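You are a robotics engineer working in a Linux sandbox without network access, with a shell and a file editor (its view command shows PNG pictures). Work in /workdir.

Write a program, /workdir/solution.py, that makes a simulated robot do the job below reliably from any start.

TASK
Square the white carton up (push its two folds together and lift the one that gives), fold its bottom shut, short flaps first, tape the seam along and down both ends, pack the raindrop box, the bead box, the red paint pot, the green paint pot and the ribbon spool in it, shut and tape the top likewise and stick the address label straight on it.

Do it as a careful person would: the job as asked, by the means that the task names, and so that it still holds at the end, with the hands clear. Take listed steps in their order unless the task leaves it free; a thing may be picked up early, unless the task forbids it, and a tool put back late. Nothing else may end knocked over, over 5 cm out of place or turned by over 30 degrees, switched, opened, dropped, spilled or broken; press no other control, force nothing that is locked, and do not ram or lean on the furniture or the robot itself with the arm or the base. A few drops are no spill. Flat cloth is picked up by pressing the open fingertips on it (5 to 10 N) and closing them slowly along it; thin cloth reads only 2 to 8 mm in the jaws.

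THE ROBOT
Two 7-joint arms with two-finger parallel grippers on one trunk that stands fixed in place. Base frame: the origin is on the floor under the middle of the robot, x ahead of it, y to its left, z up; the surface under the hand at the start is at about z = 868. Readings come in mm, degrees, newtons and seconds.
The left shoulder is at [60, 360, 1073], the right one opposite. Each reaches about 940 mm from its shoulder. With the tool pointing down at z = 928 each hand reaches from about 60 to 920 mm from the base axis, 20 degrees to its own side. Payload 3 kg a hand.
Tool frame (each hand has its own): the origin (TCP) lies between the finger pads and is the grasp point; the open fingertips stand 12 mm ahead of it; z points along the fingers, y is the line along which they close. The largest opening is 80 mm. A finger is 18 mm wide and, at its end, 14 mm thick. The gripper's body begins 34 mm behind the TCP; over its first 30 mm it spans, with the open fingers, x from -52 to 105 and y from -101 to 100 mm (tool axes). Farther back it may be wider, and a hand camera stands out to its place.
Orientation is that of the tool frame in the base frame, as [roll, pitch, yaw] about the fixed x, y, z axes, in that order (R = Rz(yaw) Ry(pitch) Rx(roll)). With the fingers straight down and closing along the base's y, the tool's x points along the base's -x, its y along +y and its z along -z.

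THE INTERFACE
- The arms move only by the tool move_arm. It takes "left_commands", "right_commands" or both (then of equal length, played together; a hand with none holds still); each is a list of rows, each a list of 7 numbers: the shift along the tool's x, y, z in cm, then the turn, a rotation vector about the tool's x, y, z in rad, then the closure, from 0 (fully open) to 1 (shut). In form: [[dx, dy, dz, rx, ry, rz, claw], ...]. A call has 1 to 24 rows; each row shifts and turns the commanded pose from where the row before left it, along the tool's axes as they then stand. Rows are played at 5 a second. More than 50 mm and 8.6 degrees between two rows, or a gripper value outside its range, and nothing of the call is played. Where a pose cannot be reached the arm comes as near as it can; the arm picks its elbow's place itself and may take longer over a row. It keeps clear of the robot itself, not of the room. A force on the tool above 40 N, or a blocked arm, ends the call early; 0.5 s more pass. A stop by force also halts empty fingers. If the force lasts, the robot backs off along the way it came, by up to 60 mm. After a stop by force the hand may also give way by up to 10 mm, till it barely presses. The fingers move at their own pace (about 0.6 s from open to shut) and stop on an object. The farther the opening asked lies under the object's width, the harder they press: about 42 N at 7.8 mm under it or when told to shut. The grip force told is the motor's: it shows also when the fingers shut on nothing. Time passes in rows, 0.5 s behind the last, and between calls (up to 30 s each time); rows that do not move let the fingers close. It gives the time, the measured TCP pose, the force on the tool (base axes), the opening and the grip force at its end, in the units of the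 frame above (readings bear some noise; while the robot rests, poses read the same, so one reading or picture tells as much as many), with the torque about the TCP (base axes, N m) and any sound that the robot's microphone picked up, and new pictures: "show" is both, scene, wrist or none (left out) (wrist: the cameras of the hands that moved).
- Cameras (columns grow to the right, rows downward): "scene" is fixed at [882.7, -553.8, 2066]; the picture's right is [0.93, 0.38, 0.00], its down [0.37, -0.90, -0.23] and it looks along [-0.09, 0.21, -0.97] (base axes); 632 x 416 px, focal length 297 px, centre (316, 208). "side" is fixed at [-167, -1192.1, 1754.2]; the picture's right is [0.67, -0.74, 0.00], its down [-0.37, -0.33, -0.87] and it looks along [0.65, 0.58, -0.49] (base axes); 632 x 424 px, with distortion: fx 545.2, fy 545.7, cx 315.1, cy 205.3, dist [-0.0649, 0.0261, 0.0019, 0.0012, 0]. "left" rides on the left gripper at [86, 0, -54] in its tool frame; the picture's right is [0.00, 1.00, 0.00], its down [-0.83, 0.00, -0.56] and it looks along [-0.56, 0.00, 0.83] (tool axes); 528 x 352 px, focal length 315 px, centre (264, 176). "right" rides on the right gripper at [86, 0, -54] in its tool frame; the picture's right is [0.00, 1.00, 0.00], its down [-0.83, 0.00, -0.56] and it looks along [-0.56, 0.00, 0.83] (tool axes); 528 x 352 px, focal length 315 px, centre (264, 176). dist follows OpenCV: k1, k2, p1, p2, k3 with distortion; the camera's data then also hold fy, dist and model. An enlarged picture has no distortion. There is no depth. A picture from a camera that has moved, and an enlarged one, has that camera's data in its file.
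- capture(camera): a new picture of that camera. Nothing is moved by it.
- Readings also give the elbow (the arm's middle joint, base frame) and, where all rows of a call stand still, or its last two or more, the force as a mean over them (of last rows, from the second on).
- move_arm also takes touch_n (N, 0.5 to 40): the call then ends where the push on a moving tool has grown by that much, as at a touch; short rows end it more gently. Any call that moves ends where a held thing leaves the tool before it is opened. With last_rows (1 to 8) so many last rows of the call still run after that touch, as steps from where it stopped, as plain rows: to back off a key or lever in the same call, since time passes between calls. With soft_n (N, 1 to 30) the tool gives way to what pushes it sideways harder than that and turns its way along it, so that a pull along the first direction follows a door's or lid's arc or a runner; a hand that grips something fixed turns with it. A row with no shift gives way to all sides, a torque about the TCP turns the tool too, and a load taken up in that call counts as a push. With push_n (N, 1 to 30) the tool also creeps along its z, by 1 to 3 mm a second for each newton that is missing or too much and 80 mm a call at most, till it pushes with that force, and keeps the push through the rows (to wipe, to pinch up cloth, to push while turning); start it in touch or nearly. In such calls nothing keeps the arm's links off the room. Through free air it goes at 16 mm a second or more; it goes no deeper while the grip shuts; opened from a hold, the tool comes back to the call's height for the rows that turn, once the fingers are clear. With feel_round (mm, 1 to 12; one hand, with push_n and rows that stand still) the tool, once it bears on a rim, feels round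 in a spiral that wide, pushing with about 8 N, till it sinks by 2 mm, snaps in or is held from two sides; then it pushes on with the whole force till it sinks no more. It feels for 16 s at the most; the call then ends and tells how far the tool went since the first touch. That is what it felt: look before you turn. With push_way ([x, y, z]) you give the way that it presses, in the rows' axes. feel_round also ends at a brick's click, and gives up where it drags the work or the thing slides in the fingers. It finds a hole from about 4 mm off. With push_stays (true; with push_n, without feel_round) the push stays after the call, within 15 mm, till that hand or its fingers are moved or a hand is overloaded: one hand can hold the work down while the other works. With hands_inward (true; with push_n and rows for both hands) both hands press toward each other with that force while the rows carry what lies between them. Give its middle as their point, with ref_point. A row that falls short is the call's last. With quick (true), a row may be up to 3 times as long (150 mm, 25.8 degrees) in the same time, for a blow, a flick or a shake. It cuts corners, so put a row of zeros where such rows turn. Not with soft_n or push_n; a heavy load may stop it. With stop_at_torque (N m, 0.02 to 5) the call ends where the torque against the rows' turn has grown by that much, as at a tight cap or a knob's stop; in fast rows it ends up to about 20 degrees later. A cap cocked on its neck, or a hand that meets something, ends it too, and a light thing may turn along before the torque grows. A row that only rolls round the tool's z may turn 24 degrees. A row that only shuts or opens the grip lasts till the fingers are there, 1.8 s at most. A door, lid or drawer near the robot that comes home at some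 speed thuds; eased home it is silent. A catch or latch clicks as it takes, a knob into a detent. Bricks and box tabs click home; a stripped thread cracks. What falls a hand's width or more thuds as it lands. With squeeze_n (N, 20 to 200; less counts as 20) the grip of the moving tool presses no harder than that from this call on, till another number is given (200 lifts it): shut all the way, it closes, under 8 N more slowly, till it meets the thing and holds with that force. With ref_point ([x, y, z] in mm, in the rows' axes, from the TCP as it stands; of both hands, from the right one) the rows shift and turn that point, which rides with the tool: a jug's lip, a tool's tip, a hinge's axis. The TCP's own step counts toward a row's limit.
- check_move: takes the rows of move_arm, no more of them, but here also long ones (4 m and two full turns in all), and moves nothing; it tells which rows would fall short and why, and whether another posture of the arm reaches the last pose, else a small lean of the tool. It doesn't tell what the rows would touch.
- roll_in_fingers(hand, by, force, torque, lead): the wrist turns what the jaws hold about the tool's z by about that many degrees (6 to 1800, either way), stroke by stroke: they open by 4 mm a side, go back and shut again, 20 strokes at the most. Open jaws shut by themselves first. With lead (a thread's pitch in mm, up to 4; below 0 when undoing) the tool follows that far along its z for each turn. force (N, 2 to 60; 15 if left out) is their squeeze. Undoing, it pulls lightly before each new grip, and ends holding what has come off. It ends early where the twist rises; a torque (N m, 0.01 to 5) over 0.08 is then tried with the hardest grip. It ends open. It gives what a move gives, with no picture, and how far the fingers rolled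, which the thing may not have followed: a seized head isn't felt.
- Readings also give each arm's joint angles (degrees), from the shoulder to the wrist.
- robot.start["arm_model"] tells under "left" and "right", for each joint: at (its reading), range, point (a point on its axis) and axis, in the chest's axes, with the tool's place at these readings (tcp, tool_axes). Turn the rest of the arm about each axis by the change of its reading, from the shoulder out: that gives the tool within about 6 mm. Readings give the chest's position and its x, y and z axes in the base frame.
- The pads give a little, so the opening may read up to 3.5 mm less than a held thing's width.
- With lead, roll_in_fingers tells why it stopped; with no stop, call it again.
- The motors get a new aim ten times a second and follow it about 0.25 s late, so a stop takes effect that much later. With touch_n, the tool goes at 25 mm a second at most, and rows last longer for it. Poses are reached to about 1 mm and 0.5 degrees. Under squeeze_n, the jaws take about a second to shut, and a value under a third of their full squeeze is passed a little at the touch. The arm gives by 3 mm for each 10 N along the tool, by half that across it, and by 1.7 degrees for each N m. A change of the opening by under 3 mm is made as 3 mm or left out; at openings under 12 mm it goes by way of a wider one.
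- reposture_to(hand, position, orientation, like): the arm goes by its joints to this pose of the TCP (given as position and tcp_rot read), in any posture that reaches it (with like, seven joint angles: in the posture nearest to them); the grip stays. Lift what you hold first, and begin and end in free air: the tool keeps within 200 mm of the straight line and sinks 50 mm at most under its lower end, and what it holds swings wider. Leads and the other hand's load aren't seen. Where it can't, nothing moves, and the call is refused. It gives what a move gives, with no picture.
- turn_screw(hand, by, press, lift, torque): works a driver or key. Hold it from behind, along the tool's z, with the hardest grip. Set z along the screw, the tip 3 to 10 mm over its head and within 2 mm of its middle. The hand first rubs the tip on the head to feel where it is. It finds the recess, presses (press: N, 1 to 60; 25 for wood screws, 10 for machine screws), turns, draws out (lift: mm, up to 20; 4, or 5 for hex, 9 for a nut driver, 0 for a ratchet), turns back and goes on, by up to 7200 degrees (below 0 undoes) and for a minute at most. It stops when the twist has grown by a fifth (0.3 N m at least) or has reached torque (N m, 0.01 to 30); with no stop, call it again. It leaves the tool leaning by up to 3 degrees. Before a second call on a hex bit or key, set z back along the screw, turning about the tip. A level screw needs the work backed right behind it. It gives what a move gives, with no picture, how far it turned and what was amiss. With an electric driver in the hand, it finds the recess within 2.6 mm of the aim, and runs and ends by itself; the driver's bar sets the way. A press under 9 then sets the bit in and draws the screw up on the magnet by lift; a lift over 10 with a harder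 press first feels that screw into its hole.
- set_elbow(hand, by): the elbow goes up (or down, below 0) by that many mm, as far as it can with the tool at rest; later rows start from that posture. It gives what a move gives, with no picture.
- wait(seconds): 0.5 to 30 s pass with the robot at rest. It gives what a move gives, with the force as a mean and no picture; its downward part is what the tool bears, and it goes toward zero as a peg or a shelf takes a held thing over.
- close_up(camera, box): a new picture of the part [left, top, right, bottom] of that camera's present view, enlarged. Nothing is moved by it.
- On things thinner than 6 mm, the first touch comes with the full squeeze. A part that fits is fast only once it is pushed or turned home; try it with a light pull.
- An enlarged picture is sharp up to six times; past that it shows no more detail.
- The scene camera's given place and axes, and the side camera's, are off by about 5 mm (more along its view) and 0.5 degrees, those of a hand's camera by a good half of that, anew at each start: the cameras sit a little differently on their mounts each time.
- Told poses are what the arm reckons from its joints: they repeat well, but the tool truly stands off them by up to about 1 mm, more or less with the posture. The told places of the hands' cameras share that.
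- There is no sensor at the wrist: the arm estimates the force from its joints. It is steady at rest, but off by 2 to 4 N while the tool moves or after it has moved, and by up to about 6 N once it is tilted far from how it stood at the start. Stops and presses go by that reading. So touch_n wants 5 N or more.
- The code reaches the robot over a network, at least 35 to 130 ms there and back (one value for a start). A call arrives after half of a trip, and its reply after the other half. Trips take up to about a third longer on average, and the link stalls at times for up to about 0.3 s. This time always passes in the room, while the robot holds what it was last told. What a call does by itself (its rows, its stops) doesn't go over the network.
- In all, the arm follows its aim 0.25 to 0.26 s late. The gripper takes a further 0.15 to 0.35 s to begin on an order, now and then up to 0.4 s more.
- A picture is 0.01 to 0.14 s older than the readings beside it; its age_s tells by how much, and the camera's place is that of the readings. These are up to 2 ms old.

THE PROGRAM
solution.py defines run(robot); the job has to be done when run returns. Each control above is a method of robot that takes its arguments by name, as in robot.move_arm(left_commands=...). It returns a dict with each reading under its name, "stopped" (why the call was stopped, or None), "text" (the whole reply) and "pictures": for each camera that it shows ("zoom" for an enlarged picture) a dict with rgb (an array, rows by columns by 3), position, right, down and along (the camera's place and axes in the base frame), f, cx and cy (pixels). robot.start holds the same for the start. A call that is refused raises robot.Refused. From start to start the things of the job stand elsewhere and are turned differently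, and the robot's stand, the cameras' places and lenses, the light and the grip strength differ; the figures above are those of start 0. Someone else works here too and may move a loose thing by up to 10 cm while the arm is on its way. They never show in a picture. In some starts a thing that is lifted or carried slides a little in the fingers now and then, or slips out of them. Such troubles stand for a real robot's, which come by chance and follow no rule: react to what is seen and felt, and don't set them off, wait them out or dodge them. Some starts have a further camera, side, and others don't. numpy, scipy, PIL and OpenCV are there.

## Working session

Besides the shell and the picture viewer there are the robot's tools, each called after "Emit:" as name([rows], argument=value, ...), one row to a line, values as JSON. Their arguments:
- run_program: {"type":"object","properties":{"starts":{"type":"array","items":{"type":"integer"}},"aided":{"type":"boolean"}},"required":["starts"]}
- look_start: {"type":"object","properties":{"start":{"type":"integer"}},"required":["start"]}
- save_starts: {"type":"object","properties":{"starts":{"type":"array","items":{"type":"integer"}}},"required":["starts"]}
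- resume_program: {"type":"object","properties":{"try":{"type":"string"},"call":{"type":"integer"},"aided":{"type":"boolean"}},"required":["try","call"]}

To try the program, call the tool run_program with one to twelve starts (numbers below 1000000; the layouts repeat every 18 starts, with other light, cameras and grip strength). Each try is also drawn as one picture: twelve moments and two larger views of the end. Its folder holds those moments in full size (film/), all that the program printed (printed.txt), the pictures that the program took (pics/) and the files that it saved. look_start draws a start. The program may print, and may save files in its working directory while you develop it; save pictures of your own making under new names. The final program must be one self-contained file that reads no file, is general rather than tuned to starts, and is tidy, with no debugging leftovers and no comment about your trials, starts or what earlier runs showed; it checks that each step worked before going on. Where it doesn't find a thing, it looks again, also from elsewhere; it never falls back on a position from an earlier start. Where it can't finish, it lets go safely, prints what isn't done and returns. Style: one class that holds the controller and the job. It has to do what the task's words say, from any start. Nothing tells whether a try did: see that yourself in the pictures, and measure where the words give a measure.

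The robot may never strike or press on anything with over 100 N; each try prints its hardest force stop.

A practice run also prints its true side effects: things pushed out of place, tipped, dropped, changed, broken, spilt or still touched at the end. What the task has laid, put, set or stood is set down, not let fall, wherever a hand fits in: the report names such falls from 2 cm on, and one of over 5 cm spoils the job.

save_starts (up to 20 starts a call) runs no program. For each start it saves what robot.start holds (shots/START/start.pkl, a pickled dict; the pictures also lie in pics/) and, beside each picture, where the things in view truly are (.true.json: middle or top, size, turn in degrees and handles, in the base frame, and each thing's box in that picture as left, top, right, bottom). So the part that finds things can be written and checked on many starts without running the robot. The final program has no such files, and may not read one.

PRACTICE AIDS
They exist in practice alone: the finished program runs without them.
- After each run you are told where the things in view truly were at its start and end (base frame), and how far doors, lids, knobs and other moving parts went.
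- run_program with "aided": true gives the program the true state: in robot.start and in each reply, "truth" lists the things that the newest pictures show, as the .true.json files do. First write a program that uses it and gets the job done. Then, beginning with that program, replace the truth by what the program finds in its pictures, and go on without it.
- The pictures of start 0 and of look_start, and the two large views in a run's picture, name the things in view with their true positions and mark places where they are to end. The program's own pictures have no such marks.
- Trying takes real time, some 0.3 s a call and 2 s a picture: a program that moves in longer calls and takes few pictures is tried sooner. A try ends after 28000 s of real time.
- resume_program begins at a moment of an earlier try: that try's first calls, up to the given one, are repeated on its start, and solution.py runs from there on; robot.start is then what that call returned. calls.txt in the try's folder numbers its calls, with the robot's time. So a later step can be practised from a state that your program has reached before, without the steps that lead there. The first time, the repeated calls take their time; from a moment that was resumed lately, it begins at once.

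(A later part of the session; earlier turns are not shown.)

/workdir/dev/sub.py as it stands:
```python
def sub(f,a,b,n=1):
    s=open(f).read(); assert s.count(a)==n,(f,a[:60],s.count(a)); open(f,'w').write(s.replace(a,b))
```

Emit:
run_program(starts=[19,20,21,22,23,24], aided=true)

```text
start 19: the program ran to its end; ended at 190 s after 114 calls; force stops 0; side effects: none; picture: runs/071_start19/film.png
truly, at the start (base frame, mm): white carton middle [610.0, -237.0, 870.0], turned -89.0 degrees; raindrop box middle [635.0, 225.0, 884.0], turned -89.0 degrees; white carton inside top [571.0, -238.0, 971.0], turned -89.0 degrees; bead box middle [565.0, 88.0, 885.0], turned 86.0 degrees; red paint pot middle [813.0, -142.0, 890.0], turned -177.0 degrees; green paint pot middle [663.0, 37.0, 890.0], turned 67.0 degrees; ribbon spool middle [628.0, -52.0, 881.0], turned -79.0 degrees; address label middle [765.0, 21.0, 943.0], turned -98.0 degrees; white carton left bottom flap middle [518.0, -224.0, 877.0], turned to 0.0 degrees (shut 90.0, open 0.0); white carton front bottom flap middle [514.0, -239.0, 870.0], turned to 0.0 degrees (shut 90.0, open 0.0); white carton back bottom flap middle [518.0, -439.0, 881.0], turned to 0.0 degrees (shut 90.0, open 0.0); white carton left wall middle [610.0, -222.0, 877.0], turned to 2.0 degrees (shut 90.0, open 0.0); white carton back wall middle [615.0, -437.0, 881.0], turned to 178.0 degrees (shut 90.0, open 0.0); white carton left top flap middle [702.0, -220.0, 877.0], turned to 0.0 degrees (shut 90.0, open 0.0); white carton front top flap middle [707.0, -235.0, 870.0], turned to 0.0 degrees (shut 90.0, open 0.0); white carton back top flap middle [711.0, -435.0, 881.0], turned to 0.0 degrees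 (shut 90.0, open 0.0)
truly, at the end (base frame, mm): white carton middle [610.0, -237.0, 870.0], turned -89.0 degrees; raindrop box middle [635.0, 225.0, 884.0], turned -89.0 degrees; white carton inside top [571.0, -238.0, 971.0], turned -89.0 degrees; bead box middle [565.0, 88.0, 885.0], turned 86.0 degrees; red paint pot middle [813.0, -142.0, 890.0], turned -177.0 degrees; green paint pot middle [484.0, 160.0, 890.0], turned -103.0 degrees; ribbon spool middle [629.0, -46.0, 881.0], turned -75.0 degrees; address label middle [765.0, 21.0, 943.0], turned -98.0 degrees; label feeder middle [787.0, 18.0, 905.0], turned -98.0 degrees; white carton left wall middle [610.0, -222.0, 877.0], turned to 2.0 degrees (shut 90.0, open 0.0); white carton left top flap middle [702.0, -220.0, 877.0], turned to 0.0 degrees (shut 90.0, open 0.0); white carton front top flap middle [707.0, -235.0, 870.0], turned to 0.0 degrees (shut 90.0, open 0.0); white carton left bottom flap middle [518.0, -224.0, 877.0], turned to 0.0 degrees (shut 90.0, open 0.0); white carton front bottom flap middle [514.0, -239.0, 870.0], turned to 0.0 degrees (shut 90.0, open 0.0); third bench drawer middle [606.0, -92.0, 695.0], slid to 0.0 (shut 0.0, open 360.0); white carton back wall middle [615.0, -437.0, 881.0], turned to 178.0 degrees (shut 90.0, open 0.0)
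truly, parts that move: white carton left bottom flap turns from 90 (shut) to 0 (open) degrees: 0 at the start, 0 to 0 on the way, 0 at the end; white carton front bottom flap turns from 90 (shut) to 0 (open) degrees: 0 at the start, 0 to 0 on the way, 0 at the end; white carton back bottom flap turns from 90 (shut) to 0 (open) degrees: 0 at the start, 0 to 0 on the way, 0 at the end; white carton left wall turns from 90 (shut) to 0 (open) degrees: 2 at the start, 2 to 2 on the way, 2 at the end; white carton back wall turns from 90 (shut) to 0 (open) degrees: 178 at the start, 178 to 178 on the way, 178 at the end; white carton left top flap turns from 90 (shut) to 0 (open) degrees: 0 at the start, 0 to 0 on the way, 0 at the end; white carton front top flap turns from 90 (shut) to 0 (open) degrees: 0 at the start, 0 to 0 on the way, 0 at the end; white carton back top flap turns from 90 (shut) to 0 (open) degrees: 0 at the start, 0 to 0 on the way, 0 at the end
STUCK erect could not pick up the ribbon spool

start 20: the program ran to its end; ended at 816 s after 506 calls; force stops 3, the hardest at 45 N; side effects: order raindrops on the floor; picture: runs/071_start20/film.png
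truly, at the start (base frame, mm): white carton middle [663.0, -235.0, 870.0], turned -99.0 degrees; raindrop box middle [642.0, -40.0, 884.0], turned 88.0 degrees; white carton inside top [624.0, -229.0, 971.0], turned -99.0 degrees; bead box middle [606.0, 193.0, 885.0], turned 162.0 degrees; red paint pot middle [527.0, -31.0, 890.0], turned -79.0 degrees; green paint pot middle [500.0, 74.0, 890.0], turned 126.0 degrees; ribbon spool middle [609.0, 54.0, 881.0], turned 167.0 degrees; address label middle [763.0, 29.0, 943.0], turned -57.0 degrees; white carton left bottom flap middle [574.0, -205.0, 877.0], turned to 0.0 degrees (shut 90.0, open 0.0); white carton front bottom flap middle [568.0, -220.0, 870.0], turned to 0.0 degrees (shut 90.0, open 0.0); white carton back bottom flap middle [536.0, -417.0, 881.0], turned to 0.0 degrees (shut 90.0, open 0.0); white carton left wall middle [665.0, -220.0, 877.0], turned to 2.0 degrees (shut 90.0, open 0.0); white carton right bottom flap middle [537.0, -432.0, 873.0], turned to -0.0 degrees (shut 90.0, open 0.0); label feeder middle [782.0, 41.0, 905.0], turned -57.0 degrees; white carton back wall middle [631.0, -432.0, 881.0], turned to 178.0 degrees (shut 90.0, open 0.0); white carton right wall middle [628.0, -448.0, 873.0], turned to 2.0 degrees (shut 90.0, open 0.0)
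truly, at the end (base frame, mm): white carton middle [431.0, -167.0, 915.0], turned 90.0 degrees; raindrop box middle [391.0, 251.0, 25.0], turned -151.0 degrees; white carton inside top [533.0, -167.0, 876.0], turned 90.0 degrees; bead box middle [606.0, 193.0, 885.0], turned 162.0 degrees; red paint pot middle [480.0, 180.0, 890.0], turned -79.0 degrees; green paint pot middle [500.0, 74.0, 890.0], turned 126.0 degrees; ribbon spool middle [609.0, 54.0, 881.0], turned 167.0 degrees; address label middle [763.0, 29.0, 943.0], turned -57.0 degrees; white carton left top flap middle [532.0, -284.0, 1008.0], turned to 0.0 degrees (shut 90.0, open 0.0); white carton front top flap middle [432.0, -167.0, 1012.0], turned to 1.0 degrees (shut 90.0, open 0.0); white carton left wall middle [532.0, -284.0, 915.0], turned to 89.7 degrees (shut 90.0, open 0.0); open cardboard box middle [717.0, 528.0, 988.0], turned -87.0 degrees
truly, parts that move: white carton left bottom flap turns from 90 (shut) to 0 (open) degrees: 0 at the start, -1.5 to 106.7 on the way, 89.8 at the end; white carton front bottom flap turns from 90 (shut) to 0 (open) degrees: 0 at the start, -20.1 to 90.2 on the way, 90 at the end; white carton back bottom flap turns from 90 (shut) to 0 (open) degrees: 0 at the start, -20.5 to 90.2 on the way, 90 at the end; white carton left wall turns from 90 (shut) to 0 (open) degrees: 2 at the start, 2 to 91 on the way, 89.7 at the end; white carton right bottom flap turns from 90 (shut) to 0 (open) degrees: -0 at the start, -1.4 to 105.7 on the way, 89.8 at the end; white carton back wall turns from 90 (shut) to 0 (open) degrees: 178 at the start, 89 to 178 on the way, 90.3 at the end; white carton right wall turns from 90 (shut) to 0 (open) degrees: 2 at the start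, 2 to 91 on the way, 89.7 at the end; third bench drawer slides from 0 (shut) to 360 (open) mm: 0 at the start, 0 to 0 on the way, 0 at the end
STUCK pack could not get the raindrop box into the carton

start 21: the program ran to its end; ended at 1061 s after 639 calls; force stops 0; side effects: none; picture: runs/071_start21/film.png
truly, at the start (base frame, mm): white carton middle [610.0, -245.0, 870.0], turned -93.0 degrees; raindrop box middle [646.0, -61.0, 884.0], turned -24.0 degrees; white carton inside top [571.0, -243.0, 971.0], turned -93.0 degrees; bead box middle [727.0, 41.0, 885.0], turned -145.0 degrees; red paint pot middle [523.0, -15.0, 890.0], turned -58.0 degrees; green paint pot middle [520.0, 229.0, 890.0], turned -169.0 degrees; ribbon spool middle [517.0, 145.0, 881.0], turned -143.0 degrees; address label middle [816.0, -88.0, 943.0], turned -86.0 degrees; white carton back bottom flap middle [504.0, -440.0, 881.0], turned to 0.0 degrees (shut 90.0, open 0.0); white carton right bottom flap middle [507.0, -455.0, 873.0], turned to -0.0 degrees (shut 90.0, open 0.0); white carton left bottom flap middle [519.0, -225.0, 877.0], turned to 0.0 degrees (shut 90.0, open 0.0); white carton front bottom flap middle [514.0, -240.0, 870.0], turned to 0.0 degrees (shut 90.0, open 0.0); white carton back wall middle [600.0, -445.0, 881.0], turned to 178.0 degrees (shut 90.0, open 0.0); white carton right wall middle [599.0, -460.0, 873.0], turned to 2.0 degrees (shut 90.0, open 0.0); white carton left wall middle [611.0, -230.0, 877.0], turned to 2.0 degrees (shut 90.0, open 0.0); label feeder middle [839.0, -86.0, 905.0], turned -86.0 degrees
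truly, at the end (base frame, mm): white carton middle [508.0, -174.0, 915.0], turned 11.0 degrees; raindrop box middle [541.0, -329.0, 891.0], turned -169.0 degrees; white carton inside top [527.0, -274.0, 876.0], turned 11.0 degrees; bead box middle [516.0, -201.0, 893.0], turned 101.0 degrees; red paint pot middle [553.0, -257.0, 898.0], turned -32.0 degrees; green paint pot middle [503.0, -268.0, 898.0], turned -93.0 degrees; ribbon spool middle [538.0, -311.0, 920.0], turned 139.0 degrees; address label middle [816.0, -88.0, 943.0], turned -86.0 degrees; white carton front top flap middle [517.0, -224.0, 961.0], turned to 90.2 degrees (shut 90.0, open 0.0); white carton back top flap middle [543.0, -323.0, 961.0], turned to 90.0 degrees (shut 90.0, open 0.0); white carton left top flap middle [465.0, -285.0, 957.0], turned to 90.0 degrees (shut 90.0, open 0.0); white carton right top flap middle [595.0, -262.0, 957.0], turned to 90.0 degrees (shut 90.0, open 0.0); white carton back wall middle [552.0, -373.0, 915.0], turned to 91.8 degrees (shut 90.0, open 0.0); white carton left wall middle [415.0, -296.0, 915.0], turned to 88.2 degrees (shut 90.0, open 0.0); white carton right wall middle [645.0, -251.0, 915.0], turned to 88.2 degrees (shut 90.0, open 0.0); white carton front bottom flap middle [517.0, -224.0, 870.0], turned to 90.0 degrees (shut 90.0, open 0.0)
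truly, parts that move: white carton back bottom flap turns from 90 (shut) to 0 (open) degrees: 0 at the start, -23.6 to 90.2 on the way, 90 at the end; white carton right bottom flap turns from 90 (shut) to 0 (open) degrees: -0 at the start, -0.7 to 106.7 on the way, 89.8 at the end; white carton left bottom flap turns from 90 (shut) to 0 (open) degrees: 0 at the start, -0.1 to 105.2 on the way, 89.8 at the end; white carton front bottom flap turns from 90 (shut) to 0 (open) degrees: 0 at the start, -22.8 to 90.2 on the way, 90 at the end; white carton back wall turns from 90 (shut) to 0 (open) degrees: 178 at the start, 75.6 to 178 on the way, 91.8 at the end; white carton right wall turns from 90 (shut) to 0 (open) degrees: 2 at the start, 2 to 104.4 on the way, 88.2 at the end; white carton left wall turns from 90 (shut) to 0 (open) degrees: 2 at the start, 2 to 104.4 on the way, 88.2 at the end; white carton left top flap turns from 90 (shut) to 0 (open) degrees: 0 at the start, 0 to 103.2 on the way, 90 at the end
STUCK label a place is out of reach

start 22: the program ran to its end; ended at 1135 s after 650 calls; force stops 0; side effects: none; picture: runs/071_start22/film.png
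truly, at the start (base frame, mm): white carton middle [543.0, -219.0, 870.0], turned -70.0 degrees; raindrop box middle [488.0, 1.0, 884.0], turned 112.0 degrees; white carton inside top [506.0, -233.0, 971.0], turned -70.0 degrees; bead box middle [730.0, 78.0, 885.0], turned -44.0 degrees; red paint pot middle [597.0, -11.0, 890.0], turned 131.0 degrees; green paint pot middle [773.0, -174.0, 890.0], turned -84.0 degrees; ribbon spool middle [619.0, 100.0, 881.0], turned -98.0 degrees; address label middle [754.0, -50.0, 943.0], turned -90.0 degrees; white carton left bottom flap middle [452.0, -237.0, 877.0], turned to 0.0 degrees (shut 90.0, open 0.0); white carton front bottom flap middle [453.0, -253.0, 870.0], turned to 0.0 degrees (shut 90.0, open 0.0); white carton back bottom flap middle [523.0, -440.0, 881.0], turned to 0.0 degrees (shut 90.0, open 0.0); white carton left wall middle [538.0, -205.0, 877.0], turned to 2.0 degrees (shut 90.0, open 0.0); white carton right bottom flap middle [532.0, -453.0, 873.0], turned to -0.0 degrees (shut 90.0, open 0.0); white carton back wall middle [613.0, -407.0, 881.0], turned to 178.0 degrees (shut 90.0, open 0.0); label feeder middle [777.0, -50.0, 905.0], turned -90.0 degrees; white carton left top flap middle [625.0, -173.0, 877.0], turned to 0.0 degrees (shut 90.0, open 0.0)
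truly, at the end (base frame, mm): white carton middle [520.0, -158.0, 915.0], turned 12.0 degrees; raindrop box middle [552.0, -310.0, 891.0], turned 12.0 degrees; white carton inside top [541.0, -257.0, 876.0], turned 12.0 degrees; red paint pot middle [563.0, -241.0, 898.0], turned -170.0 degrees; green paint pot middle [514.0, -252.0, 898.0], turned -168.0 degrees; ribbon spool middle [549.0, -294.0, 920.0], turned -176.0 degrees; address label middle [754.0, -50.0, 943.0], turned -90.0 degrees; white carton back top flap middle [554.0, -307.0, 961.0], turned to 90.0 degrees (shut 90.0, open 0.0); white carton front top flap middle [531.0, -207.0, 961.0], turned to 90.2 degrees (shut 90.0, open 0.0); white carton left top flap middle [477.0, -271.0, 957.0], turned to 90.0 degrees (shut 90.0, open 0.0); white carton right top flap middle [607.0, -243.0, 957.0], turned to 90.0 degrees (shut 90.0, open 0.0); white carton back wall middle [564.0, -356.0, 915.0], turned to 90.4 degrees (shut 90.0, open 0.0); white carton left wall middle [428.0, -282.0, 915.0], turned to 89.6 degrees (shut 90.0, open 0.0); white carton back bottom flap middle [554.0, -307.0, 870.0], turned to 90.0 degrees (shut 90.0, open 0.0); white carton front bottom flap middle [531.0, -207.0, 870.0], turned to 90.0 degrees (shut 90.0, open 0.0); white carton left bottom flap middle [477.0, -271.0, 873.0], turned to 89.8 degrees (shut 90.0, open 0.0)
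truly, parts that move: white carton left bottom flap turns from 90 (shut) to 0 (open) degrees: 0 at the start, -0.2 to 107.3 on the way, 89.8 at the end; white carton front bottom flap turns from 90 (shut) to 0 (open) degrees: 0 at the start, -23.8 to 90.2 on the way, 90 at the end; white carton back bottom flap turns from 90 (shut) to 0 (open) degrees: 0 at the start, -23.8 to 90.2 on the way, 90 at the end; white carton left wall turns from 90 (shut) to 0 (open) degrees: 2 at the start, 2 to 104.3 on the way, 89.6 at the end; white carton right bottom flap turns from 90 (shut) to 0 (open) degrees: -0 at the start, -0.4 to 107 on the way, 89.8 at the end; white carton back wall turns from 90 (shut) to 0 (open) degrees: 178 at the start, 75.7 to 178 on the way, 90.4 at the end; white carton left top flap turns from 90 (shut) to 0 (open) degrees: 0 at the start, 0 to 103.1 on the way, 90 at the end; white carton front top flap turns from 90 (shut) to 0 (open) degrees: 0 at the start, -17.8 to 90.2 on the way, 90.2 at the end
STUCK label a place is out of reach

start 23: the program ran to its end; ended at 362 s after 221 calls; force stops 1, the hardest at 40 N; side effects: none; picture: runs/071_start23/film.png
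truly, at the start (base frame, mm): white carton middle [557.0, -238.0, 870.0], turned -89.0 degrees; raindrop box middle [563.0, -57.0, 884.0], turned 42.0 degrees; white carton inside top [518.0, -239.0, 971.0], turned -89.0 degrees; bead box middle [551.0, 173.0, 885.0], turned 36.0 degrees; red paint pot middle [422.0, -64.0, 890.0], turned -17.0 degrees; green paint pot middle [499.0, 43.0, 890.0], turned 160.0 degrees; ribbon spool middle [631.0, 45.0, 881.0], turned 176.0 degrees; address label middle [730.0, 12.0, 943.0], turned -106.0 degrees; white carton back bottom flap middle [466.0, -441.0, 881.0], turned to 0.0 degrees (shut 90.0, open 0.0); white carton back wall middle [563.0, -438.0, 881.0], turned to 178.0 degrees (shut 90.0, open 0.0); white carton right bottom flap middle [471.0, -456.0, 873.0], turned to -0.0 degrees (shut 90.0, open 0.0); white carton back top flap middle [659.0, -436.0, 881.0], turned to 0.0 degrees (shut 90.0, open 0.0); label feeder middle [752.0, 5.0, 905.0], turned -106.0 degrees; white carton left bottom flap middle [465.0, -226.0, 877.0], turned to 0.0 degrees (shut 90.0, open 0.0); white carton front bottom flap middle [461.0, -241.0, 870.0], turned to 0.0 degrees (shut 90.0, open 0.0); white carton left wall middle [557.0, -223.0, 877.0], turned to 2.0 degrees (shut 90.0, open 0.0)
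truly, at the end (base frame, mm): white carton middle [524.0, -106.0, 1014.0], turned -167.0 degrees; raindrop box middle [426.0, 140.0, 884.0], turned 90.0 degrees; white carton inside top [547.0, -205.0, 1054.0], turned -167.0 degrees; bead box middle [551.0, 173.0, 885.0], turned 36.0 degrees; red paint pot middle [648.0, 160.0, 890.0], turned -16.0 degrees; green paint pot middle [556.0, 17.0, 890.0], turned 163.0 degrees; ribbon spool middle [631.0, 45.0, 881.0], turned 176.0 degrees; address label middle [730.0, 12.0, 943.0], turned -106.0 degrees; white carton back bottom flap middle [559.0, -320.0, 1109.0], turned to -15.4 degrees (shut 90.0, open 0.0); white carton right bottom flap middle [466.0, -227.0, 1086.0], turned to 53.6 degrees (shut 90.0, open 0.0); white carton back wall middle [556.0, -307.0, 1014.0], turned to 94.3 degrees (shut 90.0, open 0.0); white carton right wall middle [426.0, -233.0, 1014.0], turned to 85.7 degrees (shut 90.0, open 0.0); open cardboard box middle [667.0, 528.0, 988.0], turned -87.0 degrees; white carton right top flap middle [426.0, -233.0, 922.0], turned to -0.0 degrees (shut 90.0, open 0.0); white carton back top flap middle [556.0, -306.0, 918.0], turned to 1.5 degrees (shut 90.0, open 0.0); white carton left bottom flap middle [643.0, -182.0, 1106.0], turned to 12.9 degrees (shut 90.0, open 0.0)
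truly, parts that move: white carton back bottom flap turns from 90 (shut) to 0 (open) degrees: 0 at the start, -23.6 to 0.6 on the way, -15.4 at the end; white carton back wall turns from 90 (shut) to 0 (open) degrees: 178 at the start, 75.7 to 178 on the way, 94.3 at the end; white carton right bottom flap turns from 90 (shut) to 0 (open) degrees: -0 at the start, -0.9 to 106.1 on the way, 53.6 at the end; white carton back top flap turns from 90 (shut) to 0 (open) degrees: 0 at the start, -0.6 to 1.7 on the way, 1.5 at the end; white carton left bottom flap turns from 90 (shut) to 0 (open) degrees: 0 at the start, -0.1 to 21.2 on the way, 12.9 at the end; white carton front bottom flap turns from 90 (shut) to 0 (open) degrees: 0 at the start, -22.5 to 0.3 on the way, -15 at the end; white carton left wall turns from 90 (shut) to 0 (open) degrees: 2 at the start, 2 to 104.3 on the way, 85.7 at the end; white carton left top flap turns from 90 (shut) to 0 (open) degrees: 0 at the start, 0 to 0 on the way, 0 at the end
STUCK shut could not fold the flaps in

start 24: the program ran to its end; ended at 1428 s after 790 calls; force stops 0; side effects: none; picture: runs/071_start24/film.png
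truly, at the start (base frame, mm): white carton middle [501.0, -162.0, 870.0], turned -83.0 degrees; raindrop box middle [562.0, 49.0, 884.0], turned 16.0 degrees; white carton inside top [462.0, -167.0, 971.0], turned -83.0 degrees; bead box middle [624.0, 168.0, 885.0], turned 13.0 degrees; red paint pot middle [436.0, 92.0, 890.0], turned -82.0 degrees; green paint pot middle [586.0, 300.0, 890.0], turned -89.0 degrees; ribbon spool middle [449.0, 185.0, 881.0], turned 75.0 degrees; address label middle [749.0, 120.0, 943.0], turned -64.0 degrees; white carton left wall middle [500.0, -147.0, 877.0], turned to 2.0 degrees (shut 90.0, open 0.0); white carton left top flap middle [591.0, -136.0, 877.0], turned to 0.0 degrees (shut 90.0, open 0.0); white carton front top flap middle [597.0, -150.0, 870.0], turned to 0.0 degrees (shut 90.0, open 0.0); white carton back wall middle [525.0, -360.0, 881.0], turned to 178.0 degrees (shut 90.0, open 0.0); white carton left bottom flap middle [408.0, -158.0, 877.0], turned to 0.0 degrees (shut 90.0, open 0.0); white carton back top flap middle [621.0, -349.0, 881.0], turned to 0.0 degrees (shut 90.0, open 0.0); white carton front bottom flap middle [406.0, -173.0, 870.0], turned to 0.0 degrees (shut 90.0, open 0.0); white carton back bottom flap middle [430.0, -372.0, 881.0], turned to 0.0 degrees (shut 90.0, open 0.0)
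truly, at the end (base frame, mm): white carton middle [381.0, -112.0, 915.0], turned 88.0 degrees; raindrop box middle [538.0, -116.0, 891.0], turned 88.0 degrees; white carton inside top [483.0, -117.0, 876.0], turned 88.0 degrees; bead box middle [410.0, -110.0, 893.0], turned 177.0 degrees; red paint pot middle [475.0, -88.0, 898.0], turned 57.0 degrees; green paint pot middle [474.0, -139.0, 898.0], turned 134.0 degrees; ribbon spool middle [450.0, 187.0, 881.0], turned 75.0 degrees; address label middle [749.0, 120.0, 943.0], turned -64.0 degrees; white carton left top flap middle [478.0, -230.0, 1008.0], turned to -0.0 degrees (shut 90.0, open 0.0); red tape gun middle [558.0, -544.0, 897.0], turned 8.0 degrees; open cardboard box middle [667.0, 628.0, 988.0], turned -87.0 degrees; white carton left wall middle [478.0, -230.0, 916.0], turned to 88.2 degrees (shut 90.0, open 0.0); white carton front top flap middle [380.0, -112.0, 1012.0], turned to -1.1 degrees (shut 90.0, open 0.0)
truly, parts that move: white carton left wall turns from 90 (shut) to 0 (open) degrees: 2 at the start, 2 to 104.8 on the way, 88.2 at the end; white carton left top flap turns from 90 (shut) to 0 (open) degrees: 0 at the start, 0 to 0 on the way, -0 at the end; white carton front top flap turns from 90 (shut) to 0 (open) degrees: 0 at the start, -2.3 to 6.2 on the way, -1.1 at the end; white carton back wall turns from 90 (shut) to 0 (open) degrees: 178 at the start, 75.2 to 178 on the way, 91.8 at the end; white carton left bottom flap turns from 90 (shut) to 0 (open) degrees: 0 at the start, 0 to 106.1 on the way, 89.8 at the end; white carton back top flap turns from 90 (shut) to 0 (open) degrees: 0 at the start, -0.6 to 4.9 on the way, -0.3 at the end; white carton front bottom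 flap turns from 90 (shut) to 0 (open) degrees: 0 at the start, -24.7 to 90.2 on the way, 90 at the end; white carton back bottom flap turns from 90 (shut) to 0 (open) degrees: 0 at the start, -23.6 to 90.2 on the way, 89.8 at the end
STUCK pack could not get the ribbon spool into the carton
```

```bash
cd /workdir/dev; ./T 6
```

```text
## 071_start19
erect STUCK erect could not pick up the ribbon spool
## 071_start20
erect SEE red paint pot 1 [-6.1 -11.4 0. ] (([473.9, 168.6]), 0.0)
shut SEE carton 2 [-26.2 -4.2 0.2] (([554.2, -196. ]), 11.2)
aside NOTE moved raindrop box [-39. 10. 0.] to [438. -9. 884.] tilt 0 hands [181 346]
aside NOTE moved raindrop box [-12. 3. 0.] to [426. -6. 884.] tilt 0 hands [188 339]
pack 667 put_in.take L[465 -25 1024] F[-3 0 2] w66 STOP stopped in row 19 (left hand): the force on the tool passed its limit at 40 N (t 
pack 668 put_in.take L[466 -30 1023] F[-2 0 2] w66 STOP stopped in row 2 (left hand): the force on the tool passed its limit at 43 N (th 
pack NOTE moved raindrop box [-35. 257. -859.] to [391. 251. 25.] tilt 90 hands [1017 1408]
pack 671 put_in.take L[418 -4 1010] F[-3 0 6] w66 heard=thud STOP stopped in row 10 (left hand): the force on the tool passed its limit at 45 N (t 
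pack SEE raindrop box 1 None None
pack SEE raindrop box 1 None None
pack SEE raindrop box 1 None None
pack SEE raindrop box 1 None None
pack SEE raindrop box 1 None None
pack NOTE setback could not find the raindrop box
pack 683 lies_inside.look L[509 -112 1208] F[-1 0 0] w80 SHORT (row 9: the arm is stretched; short by 28.0 mm and 2.0 degrees) 
pack NOTE not inside raindrop box [422.6 149.4 -843. ] -151.0 90
pack SEE raindrop box 1 None None
pack SEE raindrop box 1 None None
pack SEE raindrop box 1 None None
pack SEE raindrop box 1 None None
pack SEE raindrop box 1 None None
pack NOTE setback could not find the raindrop box
pack 751 lies_inside.look L[509 -113 1210] F[0 1 0] w80 SHORT (row 9: the arm is stretched; short by 20.0 mm and 1.0 degrees) 
pack NOTE not inside raindrop box [419.2 146.6 -843. ] -151.0 90
pack SEE raindrop box 1 None None
pack SEE raindrop box 1 None None
pack SEE raindrop box 1 None None
pack SEE raindrop box 1 None None
pack SEE raindrop box 1 None None
pack NOTE setback could not find the raindrop box
pack 778 lies_inside.look L[509 -113 1210] F[-1 1 0] w80 SHORT (row 9: the arm is stretched; short by 20.0 mm and 1.0 degrees) 
pack NOTE not inside raindrop box [418. 150. -843.] -151.0 90
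pack SEE raindrop box 1 None None
pack SEE raindrop box 1 None None
pack SEE raindrop box 1 None None
pack SEE raindrop box 1 None None
pack SEE raindrop box 1 None None
pack NOTE setback could not find the raindrop box
pack 805 lies_inside.look L[510 -115 1210] F[-1 1 1] w80 SHORT (row 9: the arm is stretched; short by 20.0 mm and 2.0 degrees) 
pack NOTE not inside raindrop box [417.8 151.6 -843. ] -151.0 90
pack STUCK pack could not get the raindrop box into the carton
## 071_start21
pack 593 lies_inside.look L[570 -181 1124] F[2 -1 0] w80 SHORT (row 2: the arm is stretched; short by 10.0 mm and 6.0 degrees) 
pack 655 lies_inside.look L[530 -191 1160] F[1 0 1] w80 SHORT (row 12: the arm is stretched; short by 6.0 mm and 7.0 degrees) 
pack 698 lies_inside.look L[544 -186 1167] F[1 1 1] w80 SHORT (row 18: the arm is stretched; short by 5.0 mm and 7.0 degrees) 
pack 740 lies_inside.look L[538 -200 1156] F[1 0 0] w80 SHORT (row 8: the arm is stretched; short by 6.0 mm and 6.0 degrees) 
pack 773 lies_inside.look L[569 -181 1126] F[0 -1 1] w80 SHORT (row 2: the arm is stretched; short by 9.0 mm and 6.0 degrees) 
shut2 774 park.rise L[568 -180 1129] F[1 0 0] w80 SHORT (row 1: the arm is stretched; short by 13.0 mm and 0.0 degrees) 
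label 1061 clear_feeder.drag L[526 -274 1037] F[0 -1 2] w80 SHORT (row 3: the arm is stretched; short by 34.0 mm and 0.0 degrees) 
label STUCK label a place is out of reach
## 071_start22
erect SEE red paint pot 1 [-6.1 -4.9 0. ] (([473.9, 34.1]), 0.0)
pack 637 lies_inside.look L[565 -180 1127] F[1 0 0] w80 SHORT (row 2: the arm is stretched; short by 7.0 mm and 4.0 degrees) 
pack 680 lies_inside.look L[530 -191 1161] F[1 0 0] w80 SHORT (row 12: the arm is stretched; short by 5.0 mm and 6.0 degrees) 
pack 751 lies_inside.look L[543 -184 1168] F[2 1 0] w80 SHORT (row 18: the arm is stretched; short by 4.0 mm and 5.0 degrees) 
pack 785 lies_inside.look L[537 -198 1156] F[1 -1 0] w80 SHORT (row 8: the arm is stretched; short by 7.0 mm and 7.0 degrees) 
pack 805 put_in.take L[621 100 886] F[0 0 4] w43 STOP stopped in row 8 (left hand): the force on the tool changed by as much as was as 
pack 840 lies_inside.look L[565 -179 1129] F[1 -1 -2] w80 SHORT (row 2: the arm is stretched; short by 6.0 mm and 4.0 degrees) 
shut2 841 park.rise L[565 -179 1132] F[2 -1 -2] w80 SHORT (row 1: the arm is stretched; short by 13.0 mm and 0.0 degrees) 
label 1135 clear_feeder.drag L[540 -258 1052] F[1 0 1] w80 SHORT (row 3: the arm is stretched; short by 18.0 mm and 0.0 degrees) 
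label STUCK label a place is out of reach
## 071_start23
erect SEE red paint pot 1 [-9.6 -6.2 -0. ] (([638.4, 153.8]), 0.0)
erect NOTE moved green paint pot [57. -26. 0.] to [556. 17. 890.] tilt 0 hands [90 470]
shut SEE carton 2 [-6.8 1.3 -0.5] (([544.8, -201.3]), 13.5)
shut 290 attempt.fold_short_flaps R[571 -202 1117] F[-2 0 5] w0 STOP stopped in row 17 (right hand): the force on the tool passed its limit at 40 N ( 
shut NOTE setback stopped in row 17 (right hand): the force on the tool passed its limit at 40 N (the readings are from after the stop); the commanded pose is now the measured
shut NOTE setback a short flap was not felt
shut SEE carton 2 [-7.1 0.9 0.4] (([540.8, -203.2]), 13.4)
shut NOTE setback a short flap was not felt
shut SEE carton 2 [-7.1 1.3 -0.1] (([539.8, -203.8]), 12.9)
shut STUCK shut could not fold the flaps in
## 071_start24
aside SEE carton 2 [6.1 1.3 1. ] (([544.1, -109.5]), 17.0)
pack 591 lies_inside.look L[508 -133 1174] F[0 0 0] w80 SHORT (row 6: the arm is stretched; short by 5.0 mm and 3.0 degrees) 
pack 637 lies_inside.look L[499 -137 1181] F[0 0 -1] w80 SHORT (row 17: the arm is stretched; short by 5.0 mm and 7.0 degrees) 
pack 680 lies_inside.look L[504 -136 1183] F[0 1 -1] w80 SHORT (row 23: the arm is stretched; short by 4.0 mm and 7.0 degrees) 
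pack 717 lies_inside.look L[503 -139 1180] F[0 2 0] w80 SHORT (row 12: the arm is stretched; short by 5.0 mm and 5.0 degrees) 
pack 736 put_in.take L[450 184 885] F[0 1 0] w42 STOP stopped in row 8 (left hand): the force on the tool changed by as much as was as 
pack 756 put_in.take L[451 184 885] F[0 0 0] w42 STOP stopped in row 8 (left hand): the force on the tool changed by as much as was as 
pack 776 put_in.take L[452 184 884] F[0 0 0] w42 STOP stopped in row 8 (left hand): the force on the tool changed by as much as was as 
pack 796 put_in.take L[451 183 886] F[0 0 0] w42 STOP stopped in row 8 (left hand): the force on the tool changed by as much as was as 
pack 837 put_in.take L[451 184 886] F[0 -1 -1] w42 STOP stopped in row 8 (left hand): the force on the tool changed by as much as was as 
pack 878 put_in.take L[451 184 885] F[0 0 0] w42 STOP stopped in row 8 (left hand): the force on the tool changed by as much as was as 
pack NOTE setback could not pick up the ribbon spool
pack 886 lies_inside.look L[501 -115 1184] F[1 0 -1] w80 SHORT (row 9: the arm is stretched; short by 24.0 mm and 4.0 degrees) 
pack NOTE not inside ribbon spool [295.9 48.4 13. ] 75.0 0
pack 936 put_in.take L[450 184 885] F[0 1 1] w42 STOP stopped in row 8 (left hand): the force on the tool changed by as much as was as 
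pack 956 put_in.take L[450 185 885] F[0 0 0] w42 STOP stopped in row 8 (left hand): the force on the tool changed by as much as was as 
pack 976 put_in.take L[450 184 885] F[0 -1 0] w42 STOP stopped in row 8 (left hand): the force on the tool changed by as much as was as 
pack 997 put_in.take L[450 183 884] F[2 0 0] w42 STOP stopped in row 8 (left hand): the force on the tool changed by as much as was as 
pack 1037 put_in.take L[450 183 885] F[0 1 0] w42 STOP stopped in row 8 (left hand): the force on the tool changed by as much as was as 
pack 1056 put_in.take L[451 184 885] F[-1 1 0] w42 STOP stopped in row 8 (left hand): the force on the tool changed by as much as was as 
pack NOTE setback could not pick up the ribbon spool
pack 1063 lies_inside.look L[502 -116 1183] F[-1 2 -1] w80 SHORT (row 9: the arm is stretched; short by 25.0 mm and 4.0 degrees) 
pack NOTE not inside ribbon spool [295.3 48.6 13. ] 75.0 0
pack 1094 put_in.take L[450 184 885] F[0 1 0] w42 STOP stopped in row 8 (left hand): the force on the tool changed by as much as was as 
pack 1134 put_in.take L[452 186 886] F[0 1 0] w42 STOP stopped in row 8 (left hand): the force on the tool changed by as much as was as 
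pack 1154 put_in.take L[452 186 885] F[0 2 0] w42 STOP stopped in row 8 (left hand): the force on the tool changed by as much as was as 
pack 1174 put_in.take L[452 186 884] F[0 1 1] w42 STOP stopped in row 8 (left hand): the force on the tool changed by as much as was as 
pack 1214 put_in.take L[452 185 885] F[2 2 1] w42 STOP stopped in row 8 (left hand): the force on the tool changed by as much as was as 
pack 1234 put_in.take L[452 185 885] F[1 1 0] w42 STOP stopped in row 8 (left hand): the force on the tool changed by as much as was as 
pack NOTE setback could not pick up the ribbon spool
pack 1241 lies_inside.look L[501 -117 1184] F[0 2 -1] w80 SHORT (row 9: the arm is stretched; short by 23.0 mm and 3.0 degrees) 
pack NOTE not inside ribbon spool [298. 44.3 13. ] 75.0 0
pack 1311 put_in.take L[452 187 885] F[1 2 1] w42 STOP stopped in row 8 (left hand): the force on the tool changed by as much as was as 
pack 1331 put_in.take L[452 187 885] F[1 0 0] w42 STOP stopped in row 8 (left hand): the force on the tool changed by as much as was as 
pack 1351 put_in.take L[452 186 885] F[1 0 2] w42 STOP stopped in row 8 (left hand): the force on the tool changed by as much as was as 
pack 1390 put_in.take L[452 186 885] F[0 2 2] w42 STOP stopped in row 8 (left hand): the force on the tool changed by as much as was as 
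pack 1411 put_in.take L[451 186 884] F[1 0 1] w42 STOP stopped in row 8 (left hand): the force on the tool changed by as much as was as 
pack NOTE setback could not pick up the ribbon spool
pack 1418 lies_inside.look L[502 -116 1184] F[0 2 0] w80 SHORT (row 9: the arm is stretched; short by 23.0 mm and 4.0 degrees) 
pack NOTE not inside ribbon spool [298.4 46.3 13. ] 75.0 0
pack STUCK pack could not get the ribbon spool into the carton
```

```bash
cd /workdir/dev; python3 - <<'E'
from sub import sub
sub('T',"        print(stage,l[:170])","""        key=re.sub(r'[-\\d. ]+','',l)[:45]
        if key in seen and not l.startswith('SEE carton'): continue
        seen.add(key); print(stage,l[:150])""")
sub('T',"stage=''\n","stage=''; seen=set()\n")
E
grep -h '^edge' ../runs/071_start23/log.txt | sed 's/array//g;s/ \+/ /g' | cut -c1-220;  ./G 071_start23 erect shut | grep -B4 -A1 'NOTE moved'; ./G 071_start23 shut | grep -B9 -m1 'STOP'; grep -h STAYED ../runs/071*/log.txt | grep white | cut -c14- | tr '\n' ';'; python3 ov.py carton 071
```

```text
edge 370.0 324.0 station (([ 546., -200., 868.]), 13.0) square [ 470. -155. 868.] pack [ 482. -200. 868.] mount {'left': ([-1.6, -1.3, -0.1]), 'right': ([-0.1, 0.6, -0.6])}
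SEE flat 2 [-4.3 -1.4 0.8] (array([472.7, -157.1]), -0.2)
116 attempt.square_up L[474 -21 996] F[-2 -2 2] w40 
118 attempt.square_up R[473 -446 1000] F[0 -1 1] w80 
STAYED white [0.1 -0. -1.3] 0.99
NOTE moved green paint pot [57. -26. 0.] to [556. 17. 890.] tilt 0 hands [90 470]
121 attempt.square_up L[474 -21 882] F[-1 -2 2] w40 R[474 -446 892] F[0 -1 1] w80 | C[476 -156 870] y-91 t0
SEE carton 2 [-6.8 1.3 -0.5] (array([544.8, -201.3]), 13.5)
SKEW -3.7 [-17. -17. 0. 0.] C[527 -104 1014] y-166 t90 bb-16 fb-15 lw87
268 attempt.fold_short_flaps R[477 -312 1205] F[1 0 0] w0 
269 attempt.fold_short_flaps R[428 -234 1175] F[0 1 1] w0 
273 fold_short_flaps.feel R[428 -234 1172] F[0 0 7] w0 
278 attempt.fold_short_flaps R[525 -211 1048] F[-1 -1 5] w0 | C[524 -102 1014] y-168 t90 bb-16 rb106 fb-15 lw88
281 attempt.fold_short_flaps R[498 -218 1192] F[0 -1 0] w0 | C[522 -102 1014] y-168 t90 bb-16 rb54 fb-15 lw88
283 attempt.fold_short_flaps R[661 -179 1175] F[0 -2 1] w0 
285 fold_short_flaps.feel R[661 -179 1173] F[-1 -2 4] w0 
290 attempt.fold_short_flaps R[571 -202 1117] F[-2 0 5] w0 STOP stopped in row 17 (right hand): the force on the tool passed its limit at 40 N ( | C[534 -103 1023] y-167 t90 bb-16 rb54 lb21 fb-15 lw88
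[-0.2  2.3 -1.4] 0.99;[-4.3  1.6 -2.3] 0.99;[-6.1  3.7 -2.9] 0.99;[ 0.1 -0.  -1.3] 0.99;[-1.2  0.8 -1.8] 0.99;071_start20/v021_carton.pkl [-26.2  -4.2   0.2] ((-17,), 192, (np.float64(-15.1), array([-17., -17.,   0.,   0.]))) 0.4
071_start20/v022_carton.pkl [-1.  -3.8  0.2] ((-17,), 192, (np.float64(-1.7), array([-17., -17.,   0.,   0.]))) 0.4
071_start20/v023_carton.pkl [ 1.8 -3.6  0.6] ((47,), 192, (np.float64(-1.3), array([51.1, 45.6]))) 0.6
071_start20/v027_carton.pkl [ 1.6 -3.6  1. ] ((), 192, (np.float64(-0.8), array([], dtype=float64))) 0.2
071_start21/v016_carton.pkl [-0.7  4.3  0.8] ((0,), 192, (np.float64(1.2), array([0., 0., 0., 0.]))) 0.4
071_start21/v017_carton.pkl [-5.1  0.9  0.1] ((-17,), 192, (np.float64(-2.7), array([-17., -17.,   0.,   0.]))) 0.4
071_start21/v022_carton.pkl [-4.4 -0.3  0.4] ((), 192, (np.float64(-1.5), array([], dtype=float64))) 0.2
071_start21/v025_carton.pkl [-1.1  4.2  0.4] ((0,), 93.8, (np.float64(1.7), array([0., 0., 0., 0.]))) 0.3
071_start21/v037_carton.pkl [-0.4  4.6  0.4] ((0,), 93.8, (np.float64(1.9), array([0., 0., 0., 0.]))) 0.3
071_start21/v038_carton.pkl [3.5 1.  0.3] ((-17,), 93.8, (np.float64(1.9), array([-17., -17.,   0.,   0.]))) 0.4
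071_start22/v018_carton.pkl [-0.7 -4.1  0.3] ((0,), 192, (np.float64(-2.3), array([0., 0., 0., 0.]))) 0.4
071_start23/v017_carton.pkl [-6.8  1.3 -0.5] ((-17,), 192, (np.float64(-3.7), array([-17., -17.,   0.,   0.]))) 0.3
071_start23/v018_carton.pkl [-5.8  1.8  0. ] ((-17,), 192, (np.float64(-4.3), array([-17., -17.,   0.]))) 0.3
071_start23/v019_carton.pkl [-7.1  0.9  0.4] ((-17,), 192, (np.float64(-4.6), array([-17., -17.,   0.]))) 0.4
071_start23/v020_carton.pkl [-7.1  1.3 -0.1] ((-17,), 192, (np.float64(-4.4), array([-17., -17.,   0.]))) 0.4
071_start24/v026_carton.pkl [6.1 1.3 1. ] ((0,), 93.8, (np.float64(4.0), array([0., 0., 0., 0.]))) 0.4
47 mean [-0.2 -0.3  0. ] sd [2.9 2.2 0.5]
```

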